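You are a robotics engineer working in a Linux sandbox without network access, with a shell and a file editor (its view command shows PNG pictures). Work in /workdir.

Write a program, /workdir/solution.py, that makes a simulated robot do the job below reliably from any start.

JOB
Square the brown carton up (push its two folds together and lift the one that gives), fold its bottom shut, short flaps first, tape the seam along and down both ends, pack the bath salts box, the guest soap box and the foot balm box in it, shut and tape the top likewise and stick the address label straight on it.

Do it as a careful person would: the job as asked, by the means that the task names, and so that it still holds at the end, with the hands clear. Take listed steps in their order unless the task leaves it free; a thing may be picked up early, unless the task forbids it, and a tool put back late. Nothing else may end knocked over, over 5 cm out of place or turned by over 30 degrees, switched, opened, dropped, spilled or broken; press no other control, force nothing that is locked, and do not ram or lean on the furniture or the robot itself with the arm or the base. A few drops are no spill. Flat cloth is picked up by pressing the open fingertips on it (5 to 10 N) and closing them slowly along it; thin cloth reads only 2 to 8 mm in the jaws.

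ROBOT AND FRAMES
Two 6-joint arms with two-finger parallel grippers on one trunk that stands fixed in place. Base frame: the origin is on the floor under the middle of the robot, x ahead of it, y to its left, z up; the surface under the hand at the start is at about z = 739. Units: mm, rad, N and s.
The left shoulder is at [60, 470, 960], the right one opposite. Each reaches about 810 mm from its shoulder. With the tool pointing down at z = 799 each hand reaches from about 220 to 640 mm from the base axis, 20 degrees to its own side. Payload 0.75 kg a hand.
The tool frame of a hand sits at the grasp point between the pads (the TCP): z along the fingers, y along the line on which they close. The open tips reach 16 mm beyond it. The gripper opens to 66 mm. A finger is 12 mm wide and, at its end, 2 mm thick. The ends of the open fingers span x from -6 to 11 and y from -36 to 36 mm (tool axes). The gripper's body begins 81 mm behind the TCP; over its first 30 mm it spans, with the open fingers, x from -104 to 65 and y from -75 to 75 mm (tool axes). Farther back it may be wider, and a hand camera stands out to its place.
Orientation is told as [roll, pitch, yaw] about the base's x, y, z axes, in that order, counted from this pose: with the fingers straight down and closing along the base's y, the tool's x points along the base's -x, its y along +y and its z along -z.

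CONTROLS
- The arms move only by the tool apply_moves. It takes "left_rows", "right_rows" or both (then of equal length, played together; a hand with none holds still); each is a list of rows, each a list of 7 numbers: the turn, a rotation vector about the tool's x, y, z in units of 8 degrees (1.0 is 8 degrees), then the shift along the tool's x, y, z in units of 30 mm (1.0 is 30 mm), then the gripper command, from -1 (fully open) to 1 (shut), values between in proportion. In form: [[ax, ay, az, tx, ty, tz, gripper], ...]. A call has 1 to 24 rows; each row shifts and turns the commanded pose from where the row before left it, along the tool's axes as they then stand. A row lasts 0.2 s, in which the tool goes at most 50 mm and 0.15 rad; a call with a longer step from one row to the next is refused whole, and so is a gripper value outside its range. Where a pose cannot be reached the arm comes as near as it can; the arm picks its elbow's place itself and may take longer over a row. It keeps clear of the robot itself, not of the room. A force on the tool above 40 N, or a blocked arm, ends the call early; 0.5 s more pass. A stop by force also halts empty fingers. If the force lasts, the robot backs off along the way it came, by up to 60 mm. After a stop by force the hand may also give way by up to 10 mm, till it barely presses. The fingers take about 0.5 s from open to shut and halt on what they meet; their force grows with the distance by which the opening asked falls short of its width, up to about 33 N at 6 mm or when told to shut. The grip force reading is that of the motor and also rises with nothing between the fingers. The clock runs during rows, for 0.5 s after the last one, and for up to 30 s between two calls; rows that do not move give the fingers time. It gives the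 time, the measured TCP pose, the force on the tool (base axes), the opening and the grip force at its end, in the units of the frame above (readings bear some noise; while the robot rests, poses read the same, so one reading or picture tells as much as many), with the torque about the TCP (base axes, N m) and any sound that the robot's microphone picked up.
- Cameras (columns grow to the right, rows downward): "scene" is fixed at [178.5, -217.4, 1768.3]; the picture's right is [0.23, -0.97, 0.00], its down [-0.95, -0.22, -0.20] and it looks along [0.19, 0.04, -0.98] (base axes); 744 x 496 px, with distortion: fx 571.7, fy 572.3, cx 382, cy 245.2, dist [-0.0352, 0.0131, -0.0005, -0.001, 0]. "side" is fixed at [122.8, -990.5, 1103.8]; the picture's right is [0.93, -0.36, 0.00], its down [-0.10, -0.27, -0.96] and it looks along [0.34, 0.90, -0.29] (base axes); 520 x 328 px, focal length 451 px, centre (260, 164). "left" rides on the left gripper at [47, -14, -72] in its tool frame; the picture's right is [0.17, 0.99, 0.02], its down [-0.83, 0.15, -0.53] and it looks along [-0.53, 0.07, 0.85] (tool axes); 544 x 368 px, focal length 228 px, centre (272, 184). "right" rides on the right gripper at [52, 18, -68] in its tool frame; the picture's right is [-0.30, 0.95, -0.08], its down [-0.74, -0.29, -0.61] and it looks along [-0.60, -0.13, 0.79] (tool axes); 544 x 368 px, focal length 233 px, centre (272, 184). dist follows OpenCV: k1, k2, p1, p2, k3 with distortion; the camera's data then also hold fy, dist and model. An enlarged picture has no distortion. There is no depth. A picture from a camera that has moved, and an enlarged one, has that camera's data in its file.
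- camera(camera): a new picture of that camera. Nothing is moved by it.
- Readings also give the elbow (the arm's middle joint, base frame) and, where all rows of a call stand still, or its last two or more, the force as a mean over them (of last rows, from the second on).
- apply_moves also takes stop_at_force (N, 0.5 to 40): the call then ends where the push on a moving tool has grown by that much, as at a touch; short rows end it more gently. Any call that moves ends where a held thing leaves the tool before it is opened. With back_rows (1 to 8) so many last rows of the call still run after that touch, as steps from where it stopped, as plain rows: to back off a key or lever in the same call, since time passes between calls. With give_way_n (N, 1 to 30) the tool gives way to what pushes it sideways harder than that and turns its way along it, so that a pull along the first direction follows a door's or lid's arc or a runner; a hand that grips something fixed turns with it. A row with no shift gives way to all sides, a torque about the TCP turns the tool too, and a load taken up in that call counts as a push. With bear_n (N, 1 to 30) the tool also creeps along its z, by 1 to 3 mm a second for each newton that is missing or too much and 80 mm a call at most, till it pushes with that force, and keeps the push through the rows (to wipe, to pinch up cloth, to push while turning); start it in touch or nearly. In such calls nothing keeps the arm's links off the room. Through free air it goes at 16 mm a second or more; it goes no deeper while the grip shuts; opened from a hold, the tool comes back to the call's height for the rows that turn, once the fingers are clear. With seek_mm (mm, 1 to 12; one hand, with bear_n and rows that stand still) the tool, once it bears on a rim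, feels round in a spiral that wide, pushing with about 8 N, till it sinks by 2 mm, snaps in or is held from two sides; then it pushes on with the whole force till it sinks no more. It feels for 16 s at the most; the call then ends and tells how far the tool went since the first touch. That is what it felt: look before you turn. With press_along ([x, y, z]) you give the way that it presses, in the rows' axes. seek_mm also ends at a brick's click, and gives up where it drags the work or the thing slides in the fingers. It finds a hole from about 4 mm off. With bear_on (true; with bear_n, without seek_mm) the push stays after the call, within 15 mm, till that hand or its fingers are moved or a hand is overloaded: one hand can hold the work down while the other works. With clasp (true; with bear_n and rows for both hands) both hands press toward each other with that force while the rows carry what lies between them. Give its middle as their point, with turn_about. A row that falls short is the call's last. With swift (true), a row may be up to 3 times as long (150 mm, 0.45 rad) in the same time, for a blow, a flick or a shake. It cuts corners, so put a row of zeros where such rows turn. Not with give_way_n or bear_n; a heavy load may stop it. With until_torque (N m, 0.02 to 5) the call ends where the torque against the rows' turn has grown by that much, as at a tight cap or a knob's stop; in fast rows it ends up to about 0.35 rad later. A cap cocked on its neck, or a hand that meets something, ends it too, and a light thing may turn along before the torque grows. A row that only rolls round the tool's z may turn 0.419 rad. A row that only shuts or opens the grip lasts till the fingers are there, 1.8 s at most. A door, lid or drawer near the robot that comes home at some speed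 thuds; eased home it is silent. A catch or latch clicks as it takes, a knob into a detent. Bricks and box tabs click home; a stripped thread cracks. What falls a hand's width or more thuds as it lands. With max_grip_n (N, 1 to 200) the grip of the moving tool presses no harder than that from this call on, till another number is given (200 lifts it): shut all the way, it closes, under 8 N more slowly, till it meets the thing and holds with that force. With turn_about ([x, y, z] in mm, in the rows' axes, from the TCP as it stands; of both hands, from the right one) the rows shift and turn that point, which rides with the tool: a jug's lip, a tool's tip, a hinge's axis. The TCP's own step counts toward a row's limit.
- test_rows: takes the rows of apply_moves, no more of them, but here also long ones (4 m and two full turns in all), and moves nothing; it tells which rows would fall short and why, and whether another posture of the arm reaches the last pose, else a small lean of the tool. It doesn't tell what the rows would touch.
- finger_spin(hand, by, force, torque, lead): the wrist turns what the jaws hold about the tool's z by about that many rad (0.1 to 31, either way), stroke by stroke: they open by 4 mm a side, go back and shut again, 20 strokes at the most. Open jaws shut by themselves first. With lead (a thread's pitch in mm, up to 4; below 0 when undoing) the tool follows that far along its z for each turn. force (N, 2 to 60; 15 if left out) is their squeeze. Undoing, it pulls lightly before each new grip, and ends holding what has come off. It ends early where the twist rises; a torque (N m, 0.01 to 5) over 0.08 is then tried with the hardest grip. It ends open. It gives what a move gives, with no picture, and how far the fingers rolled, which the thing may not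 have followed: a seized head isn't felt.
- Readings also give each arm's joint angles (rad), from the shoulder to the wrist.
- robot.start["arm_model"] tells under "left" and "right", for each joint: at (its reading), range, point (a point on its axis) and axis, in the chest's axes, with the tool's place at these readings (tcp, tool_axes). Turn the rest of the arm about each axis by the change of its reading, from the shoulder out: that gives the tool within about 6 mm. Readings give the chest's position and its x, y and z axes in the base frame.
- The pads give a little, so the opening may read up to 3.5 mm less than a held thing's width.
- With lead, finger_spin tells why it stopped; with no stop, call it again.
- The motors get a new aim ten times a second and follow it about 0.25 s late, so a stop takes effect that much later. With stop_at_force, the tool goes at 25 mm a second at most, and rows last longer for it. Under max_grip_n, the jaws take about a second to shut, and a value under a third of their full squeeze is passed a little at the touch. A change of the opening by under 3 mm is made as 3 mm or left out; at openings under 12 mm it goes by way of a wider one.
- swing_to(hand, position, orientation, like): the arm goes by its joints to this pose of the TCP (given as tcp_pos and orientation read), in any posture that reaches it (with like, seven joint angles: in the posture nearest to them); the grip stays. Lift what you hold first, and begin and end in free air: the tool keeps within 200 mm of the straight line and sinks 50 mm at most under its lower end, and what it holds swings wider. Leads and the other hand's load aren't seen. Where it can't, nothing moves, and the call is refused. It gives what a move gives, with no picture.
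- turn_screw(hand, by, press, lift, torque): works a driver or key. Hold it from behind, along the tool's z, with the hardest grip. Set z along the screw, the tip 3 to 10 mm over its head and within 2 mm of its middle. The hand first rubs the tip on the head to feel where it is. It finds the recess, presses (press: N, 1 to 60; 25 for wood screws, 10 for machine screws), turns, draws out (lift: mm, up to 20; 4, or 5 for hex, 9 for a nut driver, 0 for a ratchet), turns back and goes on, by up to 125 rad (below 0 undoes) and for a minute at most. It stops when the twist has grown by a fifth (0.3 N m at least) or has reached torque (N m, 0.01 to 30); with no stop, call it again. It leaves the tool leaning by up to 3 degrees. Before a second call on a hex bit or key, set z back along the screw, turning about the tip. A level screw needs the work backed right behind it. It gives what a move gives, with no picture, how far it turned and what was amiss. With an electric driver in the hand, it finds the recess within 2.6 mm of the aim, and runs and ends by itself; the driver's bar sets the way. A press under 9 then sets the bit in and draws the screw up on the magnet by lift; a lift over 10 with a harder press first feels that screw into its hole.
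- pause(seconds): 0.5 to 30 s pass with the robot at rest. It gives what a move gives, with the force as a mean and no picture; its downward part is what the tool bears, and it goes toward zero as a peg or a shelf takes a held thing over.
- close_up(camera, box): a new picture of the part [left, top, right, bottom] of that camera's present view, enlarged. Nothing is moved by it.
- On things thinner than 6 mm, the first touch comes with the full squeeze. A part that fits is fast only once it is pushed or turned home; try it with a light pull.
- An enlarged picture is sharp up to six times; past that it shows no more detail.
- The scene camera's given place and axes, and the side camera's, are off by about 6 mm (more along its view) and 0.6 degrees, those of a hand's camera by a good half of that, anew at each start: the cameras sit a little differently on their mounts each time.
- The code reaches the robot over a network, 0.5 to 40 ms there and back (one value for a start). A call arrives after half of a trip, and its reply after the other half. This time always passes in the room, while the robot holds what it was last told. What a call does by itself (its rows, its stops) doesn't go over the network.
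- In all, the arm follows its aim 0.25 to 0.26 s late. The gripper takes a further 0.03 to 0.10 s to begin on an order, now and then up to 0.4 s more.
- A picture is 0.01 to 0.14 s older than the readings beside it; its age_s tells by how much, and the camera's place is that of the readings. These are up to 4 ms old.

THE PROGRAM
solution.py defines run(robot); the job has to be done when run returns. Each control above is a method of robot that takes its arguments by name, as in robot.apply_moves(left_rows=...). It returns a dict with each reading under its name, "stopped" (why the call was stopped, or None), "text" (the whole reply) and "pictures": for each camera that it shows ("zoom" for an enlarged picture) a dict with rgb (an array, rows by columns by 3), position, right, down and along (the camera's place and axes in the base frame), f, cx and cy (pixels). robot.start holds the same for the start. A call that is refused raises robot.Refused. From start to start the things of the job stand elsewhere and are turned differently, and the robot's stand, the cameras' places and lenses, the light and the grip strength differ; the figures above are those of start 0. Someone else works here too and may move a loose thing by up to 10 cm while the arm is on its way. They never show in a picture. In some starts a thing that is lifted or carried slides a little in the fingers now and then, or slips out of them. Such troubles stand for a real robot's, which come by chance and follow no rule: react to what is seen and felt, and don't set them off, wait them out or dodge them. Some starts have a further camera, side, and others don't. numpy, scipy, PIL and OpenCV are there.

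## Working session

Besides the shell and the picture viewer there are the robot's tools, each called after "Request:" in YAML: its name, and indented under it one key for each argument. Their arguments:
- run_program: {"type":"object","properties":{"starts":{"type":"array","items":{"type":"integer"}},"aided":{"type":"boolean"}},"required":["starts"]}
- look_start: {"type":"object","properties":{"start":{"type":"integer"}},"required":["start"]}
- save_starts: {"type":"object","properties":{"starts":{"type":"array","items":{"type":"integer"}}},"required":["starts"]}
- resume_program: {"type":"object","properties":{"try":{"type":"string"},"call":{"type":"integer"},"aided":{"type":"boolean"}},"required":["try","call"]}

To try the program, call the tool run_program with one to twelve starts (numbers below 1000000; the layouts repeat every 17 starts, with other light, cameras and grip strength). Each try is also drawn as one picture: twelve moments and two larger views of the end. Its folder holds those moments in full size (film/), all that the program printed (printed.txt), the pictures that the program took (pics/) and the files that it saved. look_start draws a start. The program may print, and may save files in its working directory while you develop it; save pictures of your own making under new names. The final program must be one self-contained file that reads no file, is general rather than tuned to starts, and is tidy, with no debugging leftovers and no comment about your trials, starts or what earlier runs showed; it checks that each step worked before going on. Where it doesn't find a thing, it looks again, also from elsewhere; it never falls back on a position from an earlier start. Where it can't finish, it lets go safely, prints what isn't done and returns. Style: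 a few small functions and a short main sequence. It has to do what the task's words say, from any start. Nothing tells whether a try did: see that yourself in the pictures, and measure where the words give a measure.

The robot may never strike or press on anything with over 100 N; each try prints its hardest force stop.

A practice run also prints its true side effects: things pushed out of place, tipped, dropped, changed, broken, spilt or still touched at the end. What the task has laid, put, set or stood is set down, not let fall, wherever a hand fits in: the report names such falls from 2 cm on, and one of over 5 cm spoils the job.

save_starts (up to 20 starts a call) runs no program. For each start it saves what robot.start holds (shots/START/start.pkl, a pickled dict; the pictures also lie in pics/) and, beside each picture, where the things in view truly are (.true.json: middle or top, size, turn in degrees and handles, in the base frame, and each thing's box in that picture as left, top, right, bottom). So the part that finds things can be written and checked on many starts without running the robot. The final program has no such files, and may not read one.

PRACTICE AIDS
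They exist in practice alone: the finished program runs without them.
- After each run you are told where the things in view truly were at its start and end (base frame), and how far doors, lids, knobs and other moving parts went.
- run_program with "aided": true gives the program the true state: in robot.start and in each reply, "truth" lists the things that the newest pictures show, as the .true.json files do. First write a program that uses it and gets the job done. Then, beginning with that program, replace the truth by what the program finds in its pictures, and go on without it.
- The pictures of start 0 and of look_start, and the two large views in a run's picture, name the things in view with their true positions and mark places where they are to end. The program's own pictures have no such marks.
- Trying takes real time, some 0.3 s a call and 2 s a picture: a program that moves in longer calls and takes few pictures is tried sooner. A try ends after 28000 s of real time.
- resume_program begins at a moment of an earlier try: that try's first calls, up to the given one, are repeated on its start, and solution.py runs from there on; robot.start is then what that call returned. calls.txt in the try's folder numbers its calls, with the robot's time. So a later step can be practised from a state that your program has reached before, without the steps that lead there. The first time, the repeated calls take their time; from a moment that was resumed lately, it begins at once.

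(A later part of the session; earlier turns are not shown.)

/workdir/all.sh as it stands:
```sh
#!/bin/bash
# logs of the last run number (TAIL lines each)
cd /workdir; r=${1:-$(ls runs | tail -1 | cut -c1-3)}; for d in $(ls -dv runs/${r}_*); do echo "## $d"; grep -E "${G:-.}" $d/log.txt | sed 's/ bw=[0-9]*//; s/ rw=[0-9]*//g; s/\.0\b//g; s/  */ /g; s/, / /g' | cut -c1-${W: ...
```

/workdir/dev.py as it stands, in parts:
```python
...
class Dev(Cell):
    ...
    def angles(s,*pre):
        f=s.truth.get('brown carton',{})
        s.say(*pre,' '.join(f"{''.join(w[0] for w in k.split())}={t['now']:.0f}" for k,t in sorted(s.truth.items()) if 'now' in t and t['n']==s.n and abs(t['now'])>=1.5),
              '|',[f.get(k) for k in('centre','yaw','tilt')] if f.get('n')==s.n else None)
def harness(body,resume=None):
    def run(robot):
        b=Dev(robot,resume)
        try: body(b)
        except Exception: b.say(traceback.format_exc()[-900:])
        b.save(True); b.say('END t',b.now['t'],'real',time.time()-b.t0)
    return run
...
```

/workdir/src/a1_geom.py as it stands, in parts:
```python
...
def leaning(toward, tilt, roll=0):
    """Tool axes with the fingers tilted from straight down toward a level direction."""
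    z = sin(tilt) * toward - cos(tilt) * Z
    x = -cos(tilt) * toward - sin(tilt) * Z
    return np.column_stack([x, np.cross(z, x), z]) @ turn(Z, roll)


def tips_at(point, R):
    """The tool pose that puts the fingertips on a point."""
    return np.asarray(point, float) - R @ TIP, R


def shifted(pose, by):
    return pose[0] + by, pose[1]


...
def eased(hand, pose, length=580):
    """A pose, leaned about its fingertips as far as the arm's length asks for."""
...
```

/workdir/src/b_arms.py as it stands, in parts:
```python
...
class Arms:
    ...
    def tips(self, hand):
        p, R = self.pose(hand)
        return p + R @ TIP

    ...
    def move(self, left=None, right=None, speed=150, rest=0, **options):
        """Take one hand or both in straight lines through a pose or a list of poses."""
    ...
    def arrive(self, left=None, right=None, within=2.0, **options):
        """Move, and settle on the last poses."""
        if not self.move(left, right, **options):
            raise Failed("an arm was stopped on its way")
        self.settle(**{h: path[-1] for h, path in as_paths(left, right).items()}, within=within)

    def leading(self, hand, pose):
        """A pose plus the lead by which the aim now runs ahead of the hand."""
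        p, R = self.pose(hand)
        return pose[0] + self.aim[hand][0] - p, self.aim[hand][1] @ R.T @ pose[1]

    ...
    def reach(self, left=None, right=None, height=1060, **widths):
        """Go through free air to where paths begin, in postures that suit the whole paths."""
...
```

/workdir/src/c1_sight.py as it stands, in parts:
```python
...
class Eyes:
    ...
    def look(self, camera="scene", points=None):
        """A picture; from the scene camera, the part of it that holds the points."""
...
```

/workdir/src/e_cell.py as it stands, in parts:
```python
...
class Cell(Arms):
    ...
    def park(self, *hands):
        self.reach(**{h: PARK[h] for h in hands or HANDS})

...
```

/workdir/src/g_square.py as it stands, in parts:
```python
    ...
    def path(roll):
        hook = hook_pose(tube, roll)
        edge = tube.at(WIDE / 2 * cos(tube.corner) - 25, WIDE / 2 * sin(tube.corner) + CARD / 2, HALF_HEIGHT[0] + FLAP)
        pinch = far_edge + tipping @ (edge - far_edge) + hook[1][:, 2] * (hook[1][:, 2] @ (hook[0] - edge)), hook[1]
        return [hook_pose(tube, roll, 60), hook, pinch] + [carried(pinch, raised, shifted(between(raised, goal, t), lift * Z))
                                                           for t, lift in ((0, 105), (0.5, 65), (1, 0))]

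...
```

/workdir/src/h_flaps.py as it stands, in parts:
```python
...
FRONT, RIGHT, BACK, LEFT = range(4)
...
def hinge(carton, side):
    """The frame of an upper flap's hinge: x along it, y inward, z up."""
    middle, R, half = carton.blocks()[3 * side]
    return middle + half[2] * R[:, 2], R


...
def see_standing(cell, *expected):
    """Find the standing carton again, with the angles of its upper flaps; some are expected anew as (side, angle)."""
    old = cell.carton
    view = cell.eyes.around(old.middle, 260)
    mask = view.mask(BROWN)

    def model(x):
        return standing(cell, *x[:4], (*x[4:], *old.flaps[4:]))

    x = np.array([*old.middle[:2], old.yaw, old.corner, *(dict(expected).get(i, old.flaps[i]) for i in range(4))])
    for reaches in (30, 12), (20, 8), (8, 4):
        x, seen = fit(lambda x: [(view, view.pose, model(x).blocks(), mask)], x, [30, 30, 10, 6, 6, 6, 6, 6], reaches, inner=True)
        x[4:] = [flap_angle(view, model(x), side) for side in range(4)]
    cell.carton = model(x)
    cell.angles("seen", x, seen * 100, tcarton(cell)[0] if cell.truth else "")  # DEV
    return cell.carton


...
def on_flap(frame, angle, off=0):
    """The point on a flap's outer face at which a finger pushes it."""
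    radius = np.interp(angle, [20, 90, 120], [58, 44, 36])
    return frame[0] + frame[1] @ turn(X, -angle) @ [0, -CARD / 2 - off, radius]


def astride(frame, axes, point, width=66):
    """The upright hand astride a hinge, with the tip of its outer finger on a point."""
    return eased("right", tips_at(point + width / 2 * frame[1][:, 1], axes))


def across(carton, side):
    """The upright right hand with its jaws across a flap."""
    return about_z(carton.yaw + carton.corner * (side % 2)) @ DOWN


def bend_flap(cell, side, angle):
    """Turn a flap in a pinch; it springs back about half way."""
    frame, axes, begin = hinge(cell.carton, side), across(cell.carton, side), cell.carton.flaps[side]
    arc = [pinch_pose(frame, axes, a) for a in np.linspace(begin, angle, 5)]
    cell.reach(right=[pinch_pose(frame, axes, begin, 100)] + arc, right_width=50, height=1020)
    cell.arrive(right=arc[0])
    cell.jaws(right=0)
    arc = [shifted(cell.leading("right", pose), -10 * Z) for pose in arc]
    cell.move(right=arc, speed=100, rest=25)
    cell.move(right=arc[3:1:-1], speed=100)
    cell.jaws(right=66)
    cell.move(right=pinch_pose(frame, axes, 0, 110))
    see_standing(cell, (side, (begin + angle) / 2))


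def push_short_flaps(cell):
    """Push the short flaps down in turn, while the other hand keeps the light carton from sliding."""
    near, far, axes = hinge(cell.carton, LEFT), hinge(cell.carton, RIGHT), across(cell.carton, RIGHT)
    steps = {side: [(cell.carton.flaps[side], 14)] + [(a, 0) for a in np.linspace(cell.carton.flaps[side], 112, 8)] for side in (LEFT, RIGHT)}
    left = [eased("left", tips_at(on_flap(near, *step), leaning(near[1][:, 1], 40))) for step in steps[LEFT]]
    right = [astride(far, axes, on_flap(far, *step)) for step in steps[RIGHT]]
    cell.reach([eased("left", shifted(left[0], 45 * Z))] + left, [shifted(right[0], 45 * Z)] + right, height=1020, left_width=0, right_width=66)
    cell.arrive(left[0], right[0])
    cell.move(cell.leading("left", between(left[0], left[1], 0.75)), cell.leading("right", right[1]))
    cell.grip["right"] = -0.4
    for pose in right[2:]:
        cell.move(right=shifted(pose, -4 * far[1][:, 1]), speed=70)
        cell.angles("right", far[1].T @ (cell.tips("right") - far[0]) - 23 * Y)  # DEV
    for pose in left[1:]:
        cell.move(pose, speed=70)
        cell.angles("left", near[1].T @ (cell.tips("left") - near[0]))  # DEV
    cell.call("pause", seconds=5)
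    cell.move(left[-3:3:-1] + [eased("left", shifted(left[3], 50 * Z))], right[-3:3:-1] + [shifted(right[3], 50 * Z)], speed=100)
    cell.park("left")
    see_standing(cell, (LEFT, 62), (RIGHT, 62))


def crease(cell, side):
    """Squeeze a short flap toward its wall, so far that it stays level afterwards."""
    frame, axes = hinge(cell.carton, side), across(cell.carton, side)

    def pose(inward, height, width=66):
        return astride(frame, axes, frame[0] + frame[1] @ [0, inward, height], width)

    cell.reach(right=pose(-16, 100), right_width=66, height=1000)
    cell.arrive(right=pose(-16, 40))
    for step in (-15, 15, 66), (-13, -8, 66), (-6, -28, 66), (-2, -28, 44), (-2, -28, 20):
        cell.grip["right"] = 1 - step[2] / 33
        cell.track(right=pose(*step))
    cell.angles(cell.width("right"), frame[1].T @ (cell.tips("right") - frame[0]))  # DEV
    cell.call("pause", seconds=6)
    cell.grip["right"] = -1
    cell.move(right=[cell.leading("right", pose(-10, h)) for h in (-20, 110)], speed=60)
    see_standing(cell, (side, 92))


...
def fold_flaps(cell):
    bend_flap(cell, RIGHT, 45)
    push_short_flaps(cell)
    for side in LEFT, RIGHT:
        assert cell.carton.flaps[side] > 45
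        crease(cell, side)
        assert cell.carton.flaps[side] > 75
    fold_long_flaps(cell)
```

Request:
resume_program:
  try: "066_start0"
  call: 221
  aided: true

```text
start 0: the program ran to its end; ended at 466 s after 70 calls; force stops 0; side effects: none; picture: runs/073_start0/film.png
truly, at the start (base frame, mm): brown carton middle [380.0, -240.0, 741.0], turned -55.0 degrees; bath salts box middle [356.0, 133.0, 757.0], turned 112.0 degrees; brown carton inside top [344.0, -265.0, 817.0], turned -55.0 degrees; guest soap box middle [286.0, -2.0, 753.0], turned -20.0 degrees; foot balm box middle [250.0, 121.0, 755.0], turned -87.0 degrees; address label middle [499.0, 56.0, 814.0], turned -52.0 degrees; brown carton back bottom flap middle [393.0, -413.0, 750.0], turned to 0.0 degrees (shut 90.0, open 0.0); label feeder middle [519.0, 72.0, 776.0], turned -52.0 degrees; brown carton back wall middle [466.0, -363.0, 750.0], turned to 178.0 degrees (shut 90.0, open 0.0); brown carton right bottom flap middle [416.0, -440.0, 743.0], turned to -0.0 degrees (shut 90.0, open 0.0); brown carton front bottom flap middle [307.0, -290.0, 741.0], turned to 0.0 degrees (shut 90.0, open 0.0); brown carton left bottom flap middle [290.0, -259.0, 747.0], turned to 0.0 degrees (shut 90.0, open 0.0); brown carton left top flap middle [430.0, -162.0, 747.0], turned to 0.0 degrees (shut 90.0, open 0.0); brown carton left wall middle [360.0, -211.0, 747.0], turned to 2.0 degrees (shut 90.0, open 0.0); brown carton back top flap middle [539.0, -312.0, 750.0], turned to 0.0 degrees (shut 90.0, open 0.0); brown carton front top flap middle [453.0, -189.0, 741.0], turned to 0.0 degrees (shut 90.0, open 0.0)
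truly, at the end (base frame, mm): brown carton middle [499.0, -365.0, 865.0], turned -26.0 degrees; bath salts box middle [356.0, 133.0, 757.0], turned 112.0 degrees; brown carton inside top [533.0, -296.0, 910.0], turned -26.0 degrees; guest soap box middle [379.0, 299.0, 753.0], turned 180.0 degrees; foot balm box middle [250.0, 121.0, 755.0], turned -87.0 degrees; address label middle [499.0, 56.0, 814.0], turned -52.0 degrees; brown carton left bottom flap middle [450.0, -256.0, 946.0], turned to 26.9 degrees (shut 90.0, open 0.0); brown carton left wall middle [435.0, -248.0, 865.0], turned to 88.1 degrees (shut 90.0, open 0.0); brown carton back bottom flap middle [572.0, -229.0, 954.0], turned to -0.8 degrees (shut 90.0, open 0.0); brown carton front bottom flap middle [499.0, -365.0, 954.0], turned to -0.1 degrees (shut 90.0, open 0.0); brown carton left top flap middle [435.0, -248.0, 780.0], turned to 0.5 degrees (shut 90.0, open 0.0); brown carton back wall middle [572.0, -230.0, 865.0], turned to 91.9 degrees (shut 90.0, open 0.0); brown carton right bottom flap middle [607.0, -332.0, 932.0], turned to 57.8 degrees (shut 90.0, open 0.0); brown carton back top flap middle [571.0, -230.0, 776.0], turned to 1.1 degrees (shut 90.0, open 0.0); brown carton front top flap middle [499.0, -364.0, 776.0], turned to 1.1 degrees (shut 90.0, open 0.0); brown carton right wall middle [635.0, -347.0, 865.0], turned to 88.1 degrees (shut 90.0, open 0.0)
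truly, parts that move: brown carton back bottom flap turns from 90 (shut) to 0 (open) degrees: 0 at the start, -0.8 to 1 on the way, -0.8 at the end; brown carton back wall turns from 90 (shut) to 0 (open) degrees: 178 at the start, 91.4 to 178 on the way, 91.9 at the end; brown carton right bottom flap turns from 90 (shut) to 0 (open) degrees: -0 at the start, -0 to 105.7 on the way, 57.8 at the end; brown carton front bottom flap turns from 90 (shut) to 0 (open) degrees: 0 at the start, -0.1 to 0 on the way, -0.1 at the end; brown carton left bottom flap turns from 90 (shut) to 0 (open) degrees: 0 at the start, 0 to 52.7 on the way, 26.9 at the end; brown carton left top flap turns from 90 (shut) to 0 (open) degrees: 0 at the start, -0.2 to 0.5 on the way, 0.5 at the end; brown carton left wall turns from 90 (shut) to 0 (open) degrees: 2 at the start, 2 to 88.6 on the way, 88.1 at the end; brown carton back top flap turns from 90 (shut) to 0 (open) degrees: 0 at the start, 0 to 3.3 on the way, 1.1 at the end
```

```bash
cd /workdir && TAIL=60 W=170 ./all.sh
```

```text
## runs/073_start0
[247] [-0.6 0.6 -1.3 0.6 -0.4 -1.5] [0.7 1. 1.1 0.7 0.6 1. ] [2.2 2.3 3.1 2. 1.9 3.1]
[257] seen [ 408.4 -192.4 -44.5 86.5 0. 24. 2. 0. ] [87.3] [ 409.5 -191.5 865. ] lw=87 rbf=24 | [[353 -243 865] -45 90]
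[263] right [ 0.1 33.1 47.3] lbf=4 lw=87 rbf=33 | [[349 -240 865] -44 90]
[264] right [ 0.3 38.2 38. ] lbf=4 lw=87 rbf=43 | [[349 -240 865] -44 90]
[265] right [ 1. 44.8 29.5] lbf=4 lw=87 rbf=55 | [[349 -240 865] -44 90]
[266] right [ 0.9 50.5 18.5] lbf=4 lw=87 rbf=69 | [[350 -240 865] -45 90]
[267] right [ 0.7 52.5 7.6] lbf=3 lw=87 rbf=83 | [[351 -240 866] -45 90]
[268] right [ 0.7 51.8 -2.6] lbf=2 lw=87 rbf=95 | [[352 -242 866] -44 90]
[269] right [ 1.9 46.5 -9.5] lbf=2 lw=87 rbf=103 | [[356 -245 865] -44 90]
[270] left [ 1.2 -2.9 58.2] lbf=2 lw=87 rbf=103 | [[356 -245 865] -44 90]
[271] left [ 4.6 10.9 55.4] lbf=5 lw=87 rbf=105 | [[359 -250 870] -44 90]
[272] left [ 5.6 23.5 47.6] lbf=6 lw=87 rbf=106 | [[364 -257 876] -44 90]
[273] left [ 5.2 33.6 36.1] lbf=2 lw=87 rbf=100 | [[388 -297 865] -29 90]
[274] left [ 3.3 41.2 22.2] lbf=2 lw=87 rbf=87 | [[394 -298 865] -31 90]
[275] left [ 2.6 43.1 9.6] lbf=2 lw=87 rbf=82 | [[395 -299 865] -31 90]
[276] left [ 1.6 40.4 -4.7] lbf=2 lw=87 rbf=82 | [[395 -299 865] -31 90]
[277] left [ 0.7 33.9 -15.6] lbf=2 lw=87 rbf=82 | [[395 -299 865] -31 90]
[281] seen [ 387.6 -205. -31. 89.1 0. 62. 1. 59. ] [27.9] [ 437.8 -235. 865. ] lbf=2 lw=87 rbf=58 | [[395 -299 865] -31 90]
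[288] 19.4 [ 2.6 3.3 -36. ] lbf=52 lw=89 rbf=58 | [[381 -287 894] -29 90]
[291] seen [ 384.1 -224.7 -25.6 87.5 -1.1 19. 1.5 -10. ] [48.2] [ 535.2 -297.5 865. ] lbf=27 lw=88 rbf=58 | [[499 -365 865] -26 90]
[291] Traceback (most recent call last):
 File "/workdir/dev.py" line 62 in run
 try: body(b)
 ~~~~^^^
 File "solution.py" line 14 in body
 fold_flaps(b)
 ~~~~~~~~~~^^^
 File "/workdir/src/h_flaps.py" line 175 in fold_flaps
 assert cell.carton.flaps[side] > 75
 ^^^^^^^^^^^^^^^^^^^^^^^^^^^^
AssertionError
[291] END t 466.2 real 107.7
```

```bash
cd /workdir && python3 - <<'E'
s=open('src/h_flaps.py').read()
a=s.index('def push_short_flaps'); b=s.index('def crease')
s=s[:a]+'''def push_short_flaps(cell):
    """Push both short flaps down at once, so that the light carton stays where it is."""
    near, far, axes = hinge(cell.carton, LEFT), hinge(cell.carton, RIGHT), across(cell.carton, RIGHT)
    steps = {side: [(cell.carton.flaps[side], 12)] + [(max(a, cell.carton.flaps[side]), 0) for a in range(0, 121, 12)] for side in (LEFT, RIGHT)}
    left = [eased("left", tips_at(on_flap(near, *step), leaning(near[1][:, 1], 40))) for step in steps[LEFT]]
    right = [astride(far, axes, on_flap(far, *step), 50) for step in steps[RIGHT]]
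    cell.reach([eased("left", shifted(left[0], 45 * Z))] + left, [shifted(right[0], 45 * Z)] + right, height=1020, left_width=0, right_width=66)
    cell.arrive(left[0], shifted(right[0], 10 * far[1][:, 1]))
    cell.grip["right"] = 1 - 50 / 33
    for poses in zip(left[1:], right[1:]):  # DEV
        cell.move(*poses, speed=70)  # DEV
        cell.angles(near[1].T @ (cell.tips("left") - near[0]), far[1].T @ (cell.tips("right") - far[0]) - 25 * Y)  # DEV
    cell.move(left[-1:], right[-1:], speed=70, rest=25)
    cell.move(left[-3:5:-1] + [eased("left", shifted(left[5], 50 * Z))], right[-3:5:-1] + [shifted(right[5], 50 * Z)], speed=100)
    cell.park("left")
    see_standing(cell, (LEFT, 65), (RIGHT, 65))


'''+s[b:]
s=s.replace("arc = [shifted(cell.leading(\"right\", pose), -10 * Z) for pose in arc]","arc = [shifted(pose, -6 * Z) for pose in arc]")
open('src/h_flaps.py','w').write(s)
E
cat > solution.py <<'E'
import sys; sys.path.insert(0,'/workdir')
from dev import *
def body(b):
    fold_flaps(b)
    b.park('right'); see_standing(b,(0,90),(2,90)); b.eyes.look('left')
run=harness(body,('066_start0',221))
E
python3 dry.py
```

```text
dry t=88 calls=79 arm-arm 26 fold_long_flaps:152<fold_flaps:172
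```

```bash
cd /workdir && python3 - <<'E'
s=open('src/h_flaps.py').read()
s=s.replace('''left_width=0, right_width=66)
    cell.arrive(left[0], shifted(right[0], 10 * far[1][:, 1]))
    cell.grip["right"] = 1 - 50 / 33
''','''left_width=0, right_width=50)
    cell.arrive(left[0], right[0])
''')
open('src/h_flaps.py','w').write(s)
E
```

```text
(no output)
```

Request:
resume_program:
  try: "066_start0"
  call: 221
  aided: true

```text
start 0: the program ran to its end; ended at 427 s after 43 calls; force stops 0; side effects: none; picture: runs/074_start0/film.png
truly, at the start (base frame, mm): brown carton middle [380.0, -240.0, 741.0], turned -55.0 degrees; bath salts box middle [356.0, 133.0, 757.0], turned 112.0 degrees; brown carton inside top [344.0, -265.0, 817.0], turned -55.0 degrees; guest soap box middle [286.0, -2.0, 753.0], turned -20.0 degrees; foot balm box middle [250.0, 121.0, 755.0], turned -87.0 degrees; address label middle [499.0, 56.0, 814.0], turned -52.0 degrees; brown carton back bottom flap middle [393.0, -413.0, 750.0], turned to 0.0 degrees (shut 90.0, open 0.0); label feeder middle [519.0, 72.0, 776.0], turned -52.0 degrees; brown carton back wall middle [466.0, -363.0, 750.0], turned to 178.0 degrees (shut 90.0, open 0.0); brown carton right bottom flap middle [416.0, -440.0, 743.0], turned to -0.0 degrees (shut 90.0, open 0.0); brown carton front bottom flap middle [307.0, -290.0, 741.0], turned to 0.0 degrees (shut 90.0, open 0.0); brown carton left bottom flap middle [290.0, -259.0, 747.0], turned to 0.0 degrees (shut 90.0, open 0.0); brown carton left top flap middle [430.0, -162.0, 747.0], turned to 0.0 degrees (shut 90.0, open 0.0); brown carton left wall middle [360.0, -211.0, 747.0], turned to 2.0 degrees (shut 90.0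, open 0.0); brown carton back top flap middle [539.0, -312.0, 750.0], turned to 0.0 degrees (shut 90.0, open 0.0); brown carton front top flap middle [453.0, -189.0, 741.0], turned to 0.0 degrees (shut 90.0, open 0.0)
truly, at the end (base frame, mm): brown carton middle [490.0, -352.0, 865.0], turned -31.0 degrees; bath salts box middle [356.0, 133.0, 757.0], turned 112.0 degrees; brown carton inside top [530.0, -287.0, 910.0], turned -31.0 degrees; guest soap box middle [379.0, 299.0, 753.0], turned 180.0 degrees; foot balm box middle [250.0, 121.0, 755.0], turned -87.0 degrees; address label middle [499.0, 56.0, 814.0], turned -52.0 degrees; brown carton left bottom flap middle [453.0, -241.0, 946.0], turned to 26.8 degrees (shut 90.0, open 0.0); brown carton left wall middle [439.0, -231.0, 865.0], turned to 85.9 degrees (shut 90.0, open 0.0); brown carton front bottom flap middle [490.0, -352.0, 954.0], turned to -0.1 degrees (shut 90.0, open 0.0); brown carton back bottom flap middle [580.0, -226.0, 954.0], turned to -1.4 degrees (shut 90.0, open 0.0); brown carton left top flap middle [439.0, -231.0, 780.0], turned to 0.1 degrees (shut 90.0, open 0.0); brown carton back wall middle [579.0, -227.0, 865.0], turned to 94.1 degrees (shut 90.0, open 0.0); brown carton right bottom flap middle [612.0, -335.0, 943.0], turned to 35.0 degrees (shut 90.0, open 0.0); brown carton front top flap middle [491.0, -352.0, 776.0], turned to 0.9 degrees (shut 90.0, open 0.0); brown carton back top flap middle [579.0, -228.0, 776.0], turned to 1.2 degrees (shut 90.0, open 0.0); label feeder middle [519.0, 72.0, 776.0], turned -52.0 degrees
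truly, parts that move: brown carton back bottom flap turns from 90 (shut) to 0 (open) degrees: 0 at the start, -2.9 to 1 on the way, -1.4 at the end; brown carton back wall turns from 90 (shut) to 0 (open) degrees: 178 at the start, 92.6 to 178 on the way, 94.1 at the end; brown carton right bottom flap turns from 90 (shut) to 0 (open) degrees: -0 at the start, -0 to 75.7 on the way, 35 at the end; brown carton front bottom flap turns from 90 (shut) to 0 (open) degrees: 0 at the start, -0.1 to 0 on the way, -0.1 at the end; brown carton left bottom flap turns from 90 (shut) to 0 (open) degrees: 0 at the start, 0 to 52.1 on the way, 26.8 at the end; brown carton left top flap turns from 90 (shut) to 0 (open) degrees: 0 at the start, -0.2 to 0.1 on the way, 0.1 at the end; brown carton left wall turns from 90 (shut) to 0 (open) degrees: 2 at the start, 2 to 87.4 on the way, 85.9 at the end; brown carton back top flap turns from 90 (shut) to 0 (open) degrees: 0 at the start, 0 to 3.3 on the way, 1.2 at the end
```

```bash
cd /workdir && TAIL=60 W=170 ./all.sh
```

```text
## runs/074_start0
[230] seen [ 407.6 -191.2 -44.5 86.3 0. 23. 2. 0. ] [86.8] [ 409. -190.5 865. ] lw=87 rbf=24 | [[352 -242 865] -45 90]
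[235] [-1.1 -3.6 57.2] [-0.7 19.7 52.9] lw=87 rbf=24 | [[353 -243 865] -45 90]
[236] [ 2.7 7.7 56.1] [-1.4 18.2 52.3] lbf=5 lw=86 rbf=28 | [[355 -250 865] -43 90]
[237] [ 5.3 18. 52. ] [-1.9 16.4 52.3] lbf=9 lw=85 rbf=32 | [[358 -258 865] -41 90]
[238] [ 9.5 26.8 45.4] [-2.1 19. 47.3] lbf=13 lw=85 rbf=41 | [[362 -267 865] -39 90]
[239] [13. 32.2 37.1] [-2. 20.9 40.6] bbf=-3 lbf=15 lw=85 rbf=50 | [[365 -271 865] -39 90]
[240] [15.3 36.4 26.5] [-1.7 23.2 28.9] bbf=-3 lbf=14 lw=86 rbf=63 | [[373 -278 865] -38 90]
[241] [12.8 39.8 15.3] [-0.9 30.9 19.6] bbf=-2 lbf=7 lw=87 rbf=76 | [[383 -284 865] -37 90]
[242] [-0.7 44.6 6.3] [ 0.8 45. 7.4] bbf=-2 lbf=2 lw=87 rbf=35 | [[390 -290 865] -37 90]
[243] [-1.1 42.2 -5.1] [-0.7 41.1 -2.2] bbf=-2 lbf=2 lw=87 rbf=35 | [[390 -290 865] -37 90]
[244] [ -0.2 36.5 -13. ] [-1.2 36.6 -9.7] bbf=-2 lbf=2 lw=87 rbf=35 | [[390 -290 865] -37 90]
[245] [ -0.3 30.8 -17.8] [ -1.2 31.2 -16.1] bbf=-2 lbf=2 lw=87 rbf=35 | [[390 -290 865] -37 90]
[250] seen [ 391. -196. -36.8 87.5 0. 65. 15. 59. ] [27.9] [ 439.2 -230.2 865. ] bbf=-2 lbf=2 lw=87 rbf=35 | [[390 -290 865] -37 90]
[261] 18.8 [ 2.4 0.7 -35.7] btf=2 lbf=52 lw=87 rbf=35 | [[373 -273 894] -35 91]
[264] seen [ 392.6 -198.2 -35.7 90.4 2. 18. 16.6 -8. ] [33.8] [ 503.5 -270.5 881.8] lbf=27 lw=86 rbf=35 | [[490 -352 865] -31 90]
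[264] Traceback (most recent call last):
 File "/workdir/dev.py" line 62 in run
 try: body(b)
 ~~~~^^^
 File "solution.py" line 4 in body
 fold_flaps(b)
 ~~~~~~~~~~^^^
 File "/workdir/src/h_flaps.py" line 170 in fold_flaps
 assert cell.carton.flaps[side] > 75
 ^^^^^^^^^^^^^^^^^^^^^^^^^^^^
AssertionError
[264] END t 427.1 real 64.8
```

```bash
cd /workdir && python3 - <<'E'
s=open('src/h_flaps.py').read()
a=s.index('def push_short_flaps'); b=s.index('def crease')
s=s[:a]+'''def push_short_flaps(cell):
    """Push the short flaps down in turn, while the other hand keeps the light carton from sliding."""
    near, far, axes = hinge(cell.carton, LEFT), hinge(cell.carton, RIGHT), across(cell.carton, RIGHT)
    steps = {side: [(begin, 12)] + [(a, 0) for a in (*np.linspace(begin, 96, 6), 112)]
             for side, begin in enumerate(cell.carton.flaps)}
    left = [eased("left", tips_at(on_flap(near, *step), leaning(near[1][:, 1], 40))) for step in steps[LEFT]]
    right = [astride(far, axes, on_flap(far, *step), 50) for step in steps[RIGHT]]
    cell.reach([eased("left", shifted(left[0], 45 * Z))] + left, [shifted(right[0], 45 * Z)] + right, height=1020, left_width=0, right_width=50)
    cell.move(left[:2], right[:2], speed=80)
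    cell.move(right=right[2:-1], speed=60)
    cell.angles(near[1].T @ (cell.tips("left") - near[0]), far[1].T @ (cell.tips("right") - far[0]) - 25 * Y)  # DEV
    for pose in left[2:-1]:  # DEV
        cell.move(pose, speed=60)  # DEV
        cell.angles(near[1].T @ (cell.tips("left") - near[0]), far[1].T @ (cell.tips("right") - far[0]) - 25 * Y)  # DEV
    cell.move(left[-1], right[-1], speed=60, rest=25)
    cell.angles(near[1].T @ (cell.tips("left") - near[0]), far[1].T @ (cell.tips("right") - far[0]) - 25 * Y)  # DEV
    cell.move(left[-2:2:-1] + [eased("left", shifted(left[3], 50 * Z))], right[-2:2:-1] + [shifted(right[3], 50 * Z)], speed=100)
    cell.park("left")
    see_standing(cell, (LEFT, 62), (RIGHT, 62))


'''+s[b:]
s=s.replace("    bend_flap(cell, RIGHT, 45)\n","    for side in LEFT, RIGHT:\n        bend_flap(cell, side, 45)\n")
s=s.replace("    cell.carton = model(x)\n","    cell.carton = model(x)\n    assert seen[0] > 0.5  # DEV\n")
open('src/h_flaps.py','w').write(s)
E
python3 dry.py
```

```text
dry t=102 calls=82 arm-arm 26 fold_long_flaps:156<fold_flaps:177
```

Request:
resume_program:
  try: "066_start0"
  call: 221
  aided: true

```text
start 0: the program ran to its end; ended at 481 s after 62 calls; force stops 1, the hardest at 40 N; side effects: gift carton is still touched; gift carton left bottom is still touched; gift carton back bottom is still touched; picture: runs/075_start0/film.png
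truly, at the start (base frame, mm): brown carton middle [380.0, -240.0, 741.0], turned -55.0 degrees; bath salts box middle [356.0, 133.0, 757.0], turned 112.0 degrees; brown carton inside top [344.0, -265.0, 817.0], turned -55.0 degrees; guest soap box middle [286.0, -2.0, 753.0], turned -20.0 degrees; foot balm box middle [250.0, 121.0, 755.0], turned -87.0 degrees; address label middle [499.0, 56.0, 814.0], turned -52.0 degrees; brown carton back bottom flap middle [393.0, -413.0, 750.0], turned to 0.0 degrees (shut 90.0, open 0.0); label feeder middle [519.0, 72.0, 776.0], turned -52.0 degrees; brown carton back wall middle [466.0, -363.0, 750.0], turned to 178.0 degrees (shut 90.0, open 0.0); brown carton right bottom flap middle [416.0, -440.0, 743.0], turned to -0.0 degrees (shut 90.0, open 0.0); brown carton front bottom flap middle [307.0, -290.0, 741.0], turned to 0.0 degrees (shut 90.0, open 0.0); brown carton left bottom flap middle [290.0, -259.0, 747.0], turned to 0.0 degrees (shut 90.0, open 0.0); brown carton left top flap middle [430.0, -162.0, 747.0], turned to 0.0 degrees (shut 90.0, open 0.0); brown carton left wall middle [360.0, -211.0, 747.0], turned to 2.0 degrees (shut 90.0, open 0.0); brown carton back top flap middle [539.0, -312.0, 750.0], turned to 0.0 degrees (shut 90.0, open 0.0); brown carton front top flap middle [453.0, -189.0, 741.0], turned to 0.0 degrees (shut 90.0, open 0.0)
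truly, at the end (base frame, mm): brown carton middle [399.0, -210.0, 865.0], turned -44.0 degrees; bath salts box middle [356.0, 133.0, 757.0], turned 112.0 degrees; brown carton inside top [452.0, -154.0, 910.0], turned -44.0 degrees; guest soap box middle [379.0, 299.0, 753.0], turned 180.0 degrees; foot balm box middle [250.0, 121.0, 755.0], turned -87.0 degrees; address label middle [499.0, 56.0, 814.0], turned -52.0 degrees; brown carton front bottom flap middle [399.0, -209.0, 954.0], turned to 1.4 degrees (shut 90.0, open 0.0); brown carton left bottom flap middle [400.0, -107.0, 912.0], turned to 90.1 degrees (shut 90.0, open 0.0); brown carton back bottom flap middle [483.0, -131.0, 922.0], turned to 81.4 degrees (shut 90.0, open 0.0); brown carton right bottom flap middle [509.0, -206.0, 912.0], turned to 90.2 degrees (shut 90.0, open 0.0); brown carton left wall middle [373.0, -79.0, 865.0], turned to 87.4 degrees (shut 90.0, open 0.0); brown carton back wall middle [510.0, -103.0, 865.0], turned to 92.6 degrees (shut 90.0, open 0.0); brown carton right wall middle [535.0, -234.0, 865.0], turned to 87.4 degrees (shut 90.0, open 0.0); brown carton front top flap middle [398.0, -211.0, 776.0], turned to -1.9 degrees (shut 90.0, open 0.0); brown carton left top flap middle [373.0, -79.0, 780.0], turned to -0.2 degrees (shut 90.0, open 0.0); brown carton right top flap middle [535.0, -234.0, 780.0], turned to 0.0 degrees (shut 90.0, open 0.0)
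truly, parts that move: brown carton back bottom flap turns from 90 (shut) to 0 (open) degrees: 0 at the start, -1.1 to 81.5 on the way, 81.4 at the end; brown carton back wall turns from 90 (shut) to 0 (open) degrees: 178 at the start, 91.9 to 178 on the way, 92.6 at the end; brown carton right bottom flap turns from 90 (shut) to 0 (open) degrees: -0 at the start, -0 to 150.8 on the way, 90.2 at the end; brown carton front bottom flap turns from 90 (shut) to 0 (open) degrees: 0 at the start, -0.1 to 2.7 on the way, 1.4 at the end; brown carton left bottom flap turns from 90 (shut) to 0 (open) degrees: 0 at the start, 0 to 148.9 on the way, 90.1 at the end; brown carton left top flap turns from 90 (shut) to 0 (open) degrees: 0 at the start, -0.2 to 0 on the way, -0.2 at the end; brown carton left wall turns from 90 (shut) to 0 (open) degrees: 2 at the start, 2 to 88.1 on the way, 87.4 at the end; brown carton back top flap turns from 90 (shut) to 0 (open) degrees: 0 at the start, 0 to 2.5 on the way, 1.3 at the end
```

```bash
cd /workdir && TAIL=60 W=170 ./all.sh
```

```text
## runs/075_start0
[230] seen [ 410.3 -193.7 -44.1 87.2 1. 1. 3. 65. ] [94.7] [ 411.5 -192.8 865. ] lbf=23 lw=87 | [[355 -245 865] -44 90]
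[239] seen [ 409. -192.9 -43.7 86.4 1. 23. 2. 23. ] [88.8] [ 410.5 -191.5 865. ] lbf=23 lw=87 rbf=23 | [[354 -244 865] -44 90]
[242] [-1.1 20. 53. ] [ 2. 45.9 1. ] btf=2 lbf=24 lw=87 rbf=91 | [[357 -244 866] -44 90]
[243] [-0.5 31.1 46.6] [ 2. 45.8 0.6] btf=2 lbf=34 lw=87 rbf=91 | [[357 -244 865] -44 90]
[244] [ 0. 40.1 38.9] [ 2.1 45.7 0.5] btf=2 lbf=45 lw=87 rbf=91 | [[357 -245 865] -44 90]
[245] [ 0. 46.1 31.7] [ 2.1 45.7 0.5] btf=2 lbf=56 lw=87 rbf=91 | [[357 -245 865] -44 90]
[246] [-0.7 47.6 19.2] [ 2.1 45.7 0.5] btf=2 lbf=70 lw=87 rbf=91 | [[357 -245 865] -44 90]
[247] [-1.3 45.5 11.1] [ 2.1 45.7 0.5] btf=2 lbf=81 lw=87 rbf=91 | [[357 -245 865] -44 90]
[249] [-2.6 40.5 7.5] [ 2.6 44.7 -10. ] btf=2 lbf=85 lw=87 rbf=104 | [[358 -244 865] -44 90]
[252] seen [ 414. -196.7 -43.7 87.2 0. 61.9 1. 48. ] [84.8] [ 414.5 -195.8 865. ] lbf=49 lw=87 rbf=61 | [[359 -249 865] -44 90]
[259] 20.9 [ 0.6 10. -29.5] lbf=149 lw=87 rbf=60 | [[359 -249 865] -44 90]
[262] seen [ 412.7 -196.5 -44.2 87.9 0. 59. 1. 92. ] [88.2] [ 415. -196.2 865. ] lbf=99 lw=87 rbf=60 | [[359 -249 865] -44 90]
[271] 20.3 [ 0.4 9.6 -29.2] lbf=89 lw=87 rbf=151 | [[356 -246 871] -44 90]
[274] seen [ 406.3 -189.1 -44. 87.3 0. 89. 1. 92.9] [92.5] [ 407.5 -188. 865. ] lbf=89 lw=87 rbf=90 | [[352 -241 865] -44 90]
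[277] near bbf=12 fbf=3 lbf=89 lw=87 rbf=90 | [[392 -214 865] -42 90]
[277] l tips [ 482.9 -101.8 976. ] e [22. 16. -0.1] F [2.7 3.3 2.2] w 0
[277] r tips [ 408.4 -240.4 919.8] e [ 0. -3.6 -0.1] F [-2.7 -4.1 3.2] w 65.5
[278] near bbf=14 fbf=2 ftf=-7 lbf=89 lw=87 rbf=90 | [[397 -208 865] -42 89]
[279] far [-3.9 34.5 95.6] bbf=52 fbf=2 ftf=-7 lbf=89 lw=87 rbf=90 | [[397 -207 865] -42 90]
[280] far [-6.5 20.8 68.4] bbf=80 fbf=2 ftf=-7 lbf=89 lw=88 rbf=90 | [[398 -207 865] -42 90]
[281] STOP ['stopped in row 6 (right hand): the force on the tool passed its limit at 40 N (the readings are from after the stop); the commanded pose is now the measured 
[282] far [-7.3 16.3 54.9] bbf=81 ftf=-2 lbf=90 lw=87 rbf=90 | [[399 -210 865] -44 90]
[282] l tips [ 412.4 -172.3 922.5] e [0.1 0.1 0. ] F [1.9 -1.7 2.2] w 0
[282] r tips [ 412.4 -235.3 904.6] e [ 0.3 -0.1 0.9] F [0.9 1.7 -3] w 65.5
[283] Traceback (most recent call last):
 File "/workdir/dev.py" line 62 in run
 try: body(b)
 ~~~~^^^
 File "solution.py" line 4 in body
 fold_flaps(b)
 ~~~~~~~~~~^^^
 File "/workdir/src/h_flaps.py" line 177 in fold_flaps
 fold_long_flaps(cell)
 ~~~~~~~~~~~~~~~^^^^^^
 File "/workdir/src/h_flaps.py" line 159 in fold_long_flaps
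 hold = hold_pose(see_standing(cell (FRONT 90) (BACK 90)))
 ~~~~~~~~~~~~^^^^^^^^^^^^^^^^^^^^^^^^^^^^^^^
 File "/workdir/src/h_flaps.py" line 49 in see_standing
 assert seen[0] > 0.5 # DEV
 ^^^^^^^^^^^^^
AssertionError
[283] END t 480.5 real 137
```

```bash
cd /workdir && for r in 044 045 049 053; do echo "#### $r"; tail -n +3 runs/${r}_start8/solution.py | cut -c1-220; sed 's/\.0\b//g; s/  */ /g; s/, / /g' runs/${r}_start8/log.txt | cut -c1-150 | head -14; done
```

```text
#### 044
from dev import *
def body(b):
    C,ex,n,up,th=tcarton(b); ex=heading(bearing(ex)); n=np.cross(Z,ex)
    t=b.truth['red tape gun']; g=np.array(t['centre']); G=about_z(t['yaw']); H=g+G@[-46,-18,-3]
    R=leaning(G@X,22)
    b.reach(right=[(H+Z*70-G@X*20,R),(H,R)],right_width=66)
    b.move(right=(H+Z*40,R)); b.settle(right=(H+Z*40,R)); b.snap('right')
    b.shift(right=-Z*40,speed=60); b.settle(right=(H,R)); b.jaws(right=0); b.show('right')
    b.zoom('scene',g,200)
    b.move(right=(H+Z*200-G@X*70,R),speed=80,rest=2); b.show('right'); b.zoom('scene',g+Z*160-G@X*70,200); b.snap('right')
    c,G,k=tgun(b); p,R=b.pose('right'); b.say(b.truth['red tape gun'],'roller in tool',R.T@(c+G@[139,-55,0]-p),rotvec(G.T@R@leaning(X,0).T))
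run=harness(body,('043_start8',136))
[142] r tips [ 696.3 -380.2 750. ] e [-3.2 -0.2 -6.4] F [-9.2 -1.2 2.6] w 21.9
[144] r tips [ 621.3 -369.2 921.9] e [ -3.6 -3.6 -28. ] F [9.3 2.4 -5.6] w 21.9
[146] {'name': 'red tape gun' 'centre': [665 -360 925] 'size': [307 125 58] 'yaw': -7 'tilt': 19 'foot_top_z': [845 1004] 'handles': [[576 -366 956]] 
[146] END t 215 real 20.6
#### 045
from dev import *
def body(b):
    C,ex,n,up,th=tcarton(b); ex=heading(bearing(ex)); n=np.cross(Z,ex); u=-ex; F=np.array([ex,n,Z])
    c,G,k=tgun(b); p,R=b.pose('right'); rol=R.T@(c+G@[139,-55,0]-p); RG=G.T@R
    def gp(x,z,a,y=0):
        R=gunframe(u,a)@RG; return C+F.T@[x,y,z]-R@rol,R
    def rep(t,pic=False):
        if pic: b.zoom('side',C+ex*110+Z*50,170)
        c,G,k=tgun(b); p,R=b.pose('right')
        b.angles(t,'read',F@(p+R@rol-C),'true',k,F@(c+G@[139,-55,0]-C),(F@G[:,2]*57).round(),'F',F@b.now['right_force'])
    b.move(right=[(p+Z*100-X*60,R),gp(170,90,-5),gp(150,5,-5)],speed=120); b.settle(right=gp(150,5,-5)); rep('start',1)
    c,G,k=tgun(b); p,R=b.pose('right'); rol=R.T@(c+G@[139,-55,0]-p); RG=G.T@R; b.v.update(rol=rol,RG=RG,C=C,F=F)
    b.move(right=gp(135,5,-5));b.settle(right=gp(135,5,-5)); rep('near')
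    off=b.aim['right'][0]-gp(135,5,-5)[0]; b.v['off']=off
    for x,z,pic in((120,5,0),(105,5,1),(105,25,0),(105,45,1),(105,52,0),(95,52,0),(75,50,1),(50,50,1)):
        b.move(right=shifted(gp(x,z,-5),off),speed=50); rep((x,z),pic)
    b.zoom('scene',C+ex*80+Z*50,150)
run=harness(body,('044_start8',146))
[153] start read [151. 0.1 6.4] true 153 [152.3 -5.5 9.7] [ 0. -57. 2.] F [ 0.9 1.1 -8.1] bbf=90 btf=-5 bw=88 fbf=90 lbf=93 lw=92 rbf=92 rw=92 | [[363
[156] near read [136.8 0.2 5.6] true 156 [138.2 -0.5 5.1] [ 0. -57. 0.] F [ 1.2 1.2 -7.8] bbf=90 btf=-5 bw=88 fbf=90 lbf=93 lw=92 rbf=92 rw=92 | [[363
[157] (120 5) read [120.8 -5.6 7.5] true 157 [121.6 -5.6 7.2] [ -0. -57. 2.] F [ 1.7 1.5 -8.4] bbf=90 btf=-5 bw=88 fbf=90 lbf=93 lw=92 rbf=92 rw=92 | 
[159] (105 5) read [119.8 -3.2 14.1] true 159 [121.6 -4.4 12.7] [ -0. -57. 2.] F [ 7.5 7.8 -4.7] bbf=90 btf=-5 bw=88 fbf=90 lbf=93 lw=92 rbf=92 rw=92 
[160] (105 25) read [118.8 -7.8 26.2] true 160 [122.7 -8.4 24.2] [ 0. -57. 2.] F [ 3.6 1.8 -8.6] bbf=90 btf=-5 bw=88 fbf=90 lbf=93 lw=92 rbf=92 rw=92 
[162] (105 45) read [118.9 -7.3 46.2] true 162 [122.5 -10.5 43.4] [ 0. -57. 3.] F [ 2.7 1.4 -8.7] bbf=90 btf=-5 bw=88 fbf=90 lbf=93 lw=92 rbf=92 rw=92
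[163] (105 52) read [118.5 -5.9 54.4] true 163 [121.5 -7.9 51.8] [ 0. -57. 2.] F [ 2.8 2.3 -8.1] bbf=90 btf=-5 bw=88 fbf=90 lbf=93 lw=92 rbf=92 rw=92 
[164] (95 52) read [111.9 -1.3 63.1] true 164 [114.8 -5. 61.2] [ 0. -57. 2.] F [ 6.7 8.8 -0.7] bbf=90 btf=-5 bw=88 fbf=90 lbf=93 lw=92 rbf=92 rw=92 | 
[165] STOP ['heard: rip']
[166] (75 50) read [106.3 -0.8 66.2] true 166 [113.6 -1.6 61.7] [ 0. -57. 0.] F [8.3 7.1 2.5] bbf=90 btf=-5 bw=88 fbf=90 lbf=93 lw=92 rbf=92 rw=92 | [
[168] (50 50) read [79.8 1.7 70.3] true 168 [112.3 4.5 61.8] [ 0. -57. -1.] F [8. 6.4 3. ] bbf=90 btf=-5 bw=88 fbf=90 lbf=93 lw=92 rbf=92 rw=92 | [[36
[169] END t 234.7 real 35
#### 049
from dev import *
def body(b):
    C,ex,n,up,th=tcarton(b); ex=heading(bearing(ex)); n=np.cross(Z,ex); F=np.array([ex,n,Z])
    def cal():
        c,G,k=tgun(b); p,R=b.pose('right')
        if k<b.n: G=R@leaning(X,50,180).T; c=p+G@[46,18,3]
        b.v.update(rol=R.T@(c+G@[139,-55,0]-p),RG=G.T@R,C=C,F=F,off=0*Z); b.say(k,b.v['rol'],rotvec(G.T@R@leaning(X,0,180).T)); return Tape(b)
    t=cal()
    b.reach(right=[t.gp(155,30,-35),t.gp(125,60,-10),t.gp(0,65,25),t.gp(-125,0,50)],height=1140); b.move(right=t.gp(150,15,-35)); b.settle(right=t.gp(150,15,-35)); t.rep('start',200)
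    t=cal()
    b.move(right=t.gp(135,15,-35));b.settle(right=t.gp(135,15,-35)); t.rep('near')
    t.off=b.v['off']=b.aim['right'][0]-t.gp(135,15,-35)[0]
    for x,pic in((122,0),(114,0),(106,100),(98,100),(88,100),(78,100)): t.go(x,15,-35,pic)
run=harness(body,('047_start8',148))
[148] 148 [126.3 25.1 141.2] [ -1.9 -51.3 -3.9]
[154] start read [150.6 -0.4 14.1] true [148.1 0.3 23.6] F [-5.3 -3.8 -6.7] M [ 1.5 -1.3 -1.5] w 21.9 [363 -198 862] -46
[154] 154 [122.1 33.2 137.2] [ -0.6 -51.2 -1.3]
[159] near read [135. 0.9 15.8] true [136.2 3.3 14.5] F [10. 9.7 -4.6] M [ 1.3 -1.1 -0.8] w 21.9 [363 -198 862] -46
[160] (122 15 -35) read [122.8 -3.5 19. ] true [123.9 -1.6 17.2] F [11.6 10.1 -2.3] M [ 0.1 -1.9 0.7] w 21.9 [363 -198 862] -46
[161] (114 15 -35) read [122.2 -4.6 18.3] true [124.7 -3.3 15. ] F [11.6 8.7 -4.7] M [ 0.2 -3.1 1.3] w 21.9 [363 -198 862] -46
[162] STOP ['heard: rip']
[163] (106 15 -35) read [120.8 -6.4 17.9] true [122.5 -4.6 15.1] F [13.5 7.7 -2.8] M [ 0.1 -4.9 1. ] w 21.9 [363 -198 862] -46
[165] (98 15 -35) read [118.2 -8.1 16.6] true [122.9 -5.4 10.7] F [13.7 8.5 -3.2] M [-0.6 -6.3 1. ] w 22.1 [363 -198 862] -46
[167] (88 15 -35) read [111.5 -8.7 16.4] true [123.4 -6.1 3.8] F [14.3 8.8 -3.1] M [-0.4 -7.6 0.9] w 22.7 [363 -198 862] -46
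[169] (78 15 -35) read [107.9 -8.5 16.1] true [122.2 -3.8 1.3] F [15.8 8.2 -4.1] M [-0.5 -9.6 1. ] w 23.2 [363 -198 862] -46
[169] END t 239.2 real 31.6
#### 053
from dev import *
def body(b):
    C,ex,n,up,th=tcarton(b); ex=heading(bearing(ex)); n=np.cross(Z,ex); F=np.array([ex,n,Z]); b.v.update(C=C,F=F)
    t=Tape(b)
    RL=leaning(heading(-90),50,0); P=C+F.T@[-5,20,54]
    b.grip['left']=1; b.move(left=tips_at(P+40*Z+130*Y+30*X,RL))
    for x,z,a in((62,85,10),(62,85,10),(62,48,10),(20,48,10),(-20,48,10),(-60,48,10),(-98,48,10)): t.fgo(x,z,a,speed=70)
    b.move(left=tips_at(P+25*Z,RL)); b.settle(left=tips_at(P+15*Z,RL)); b.shift(left=-40*Z,speed=60); b.say(F@(b.tips('left')-C),b.now['left_force'])
    for x,z,a in((-110,50,10),(-135,70,30),(-142,60,46),(-140,40,49),(-115,40,52),(-104,40,52),(-104,20,52),(-104,0,52)): t.fgo(x,z,a,speed=60)
    b.zoom('side',C-110*ex+20*Z,150)
    for x,z,a in((-140,0,50),(-150,0,30),(-165,0,10),(-185,0,0),(-215,0,0),(-240,30,0)): t.fgo(x,z,a,speed=80)
    b.zoom('side',C-110*ex+20*Z,150); b.move(left=tips_at(P+40*Z+130*Y+30*X,RL)); b.zoom('scene',C-50*ex+50*Z,170)
run=harness(body,('051_start8',177))
[179] (62 85 10) read [ 53.8 26.2 101.9] true [62.7 5.4 93.4] F [-0.6 -8.4 -9.9] M [2. 1.4 0.4] w 21.9 [375 -187 865] -46
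[180] (62 85 10) read [ 54.5 26.8 102.4] true [65. 7.2 93.9] F [-0.1 4. 0.4] M [-1. 1.8 -0.2] w 21.9 [375 -187 865] -46
[181] (62 48 10) read [54.2 27.1 75. ] true [64.4 3.5 67. ] F [1.3 7.6 7.9] M [-2.8 2.5 0.3] w 21.9 [375 -187 865] -46
[182] STOP ['heard: rip']
[182] (20 48 10) read [20.9 25.2 74.7] true [30.1 0.2 66.9] F [0.9 7.5 7.6] M [-2.4 -0.3 0.2] w 21.9 [374 -187 865] -46
[183] STOP ['heard: rip']
[183] (-20 48 10) read [-19.6 24.7 74.8] true [-10.2 -3.7 67.1] F [0.9 5. 6.2] M [0.4 0.4 0.9] w 21.9 [374 -187 865] -46
[184] STOP ['heard: rip']
[184] (-60 48 10) read [-61.9 22.9 74.8] true [-49. -6.9 67. ] F [ 2.2 -6.5 -1.9] M [0.1 0.6 0.8] w 21.9 [374 -187 865] -46
[185] STOP ['heard: rip']
[185] (-98 48 10) read [-99.6 27. 74.8] true [-84.9 -3.1 66.9] F [ 2. -7. -2.4] M [0.3 0.6 0.4] w 21.9 [374 -187 865] -46
[190] STOP ['stopped in row 1 (left hand): the arm was blocked; the commanded pose is now the measured one']
[191] [ 8.4 38.8 58.3] [2.9 -2 12.6]
[192] (-110 50 10) read [-106.3 52.1 71. ] true [-94.8 -10.6 73.4] F [ 5.5 -14.3 -9.5] M [ 0.3 1. -1.3] w 21.9 [374 -187 865] -46
```

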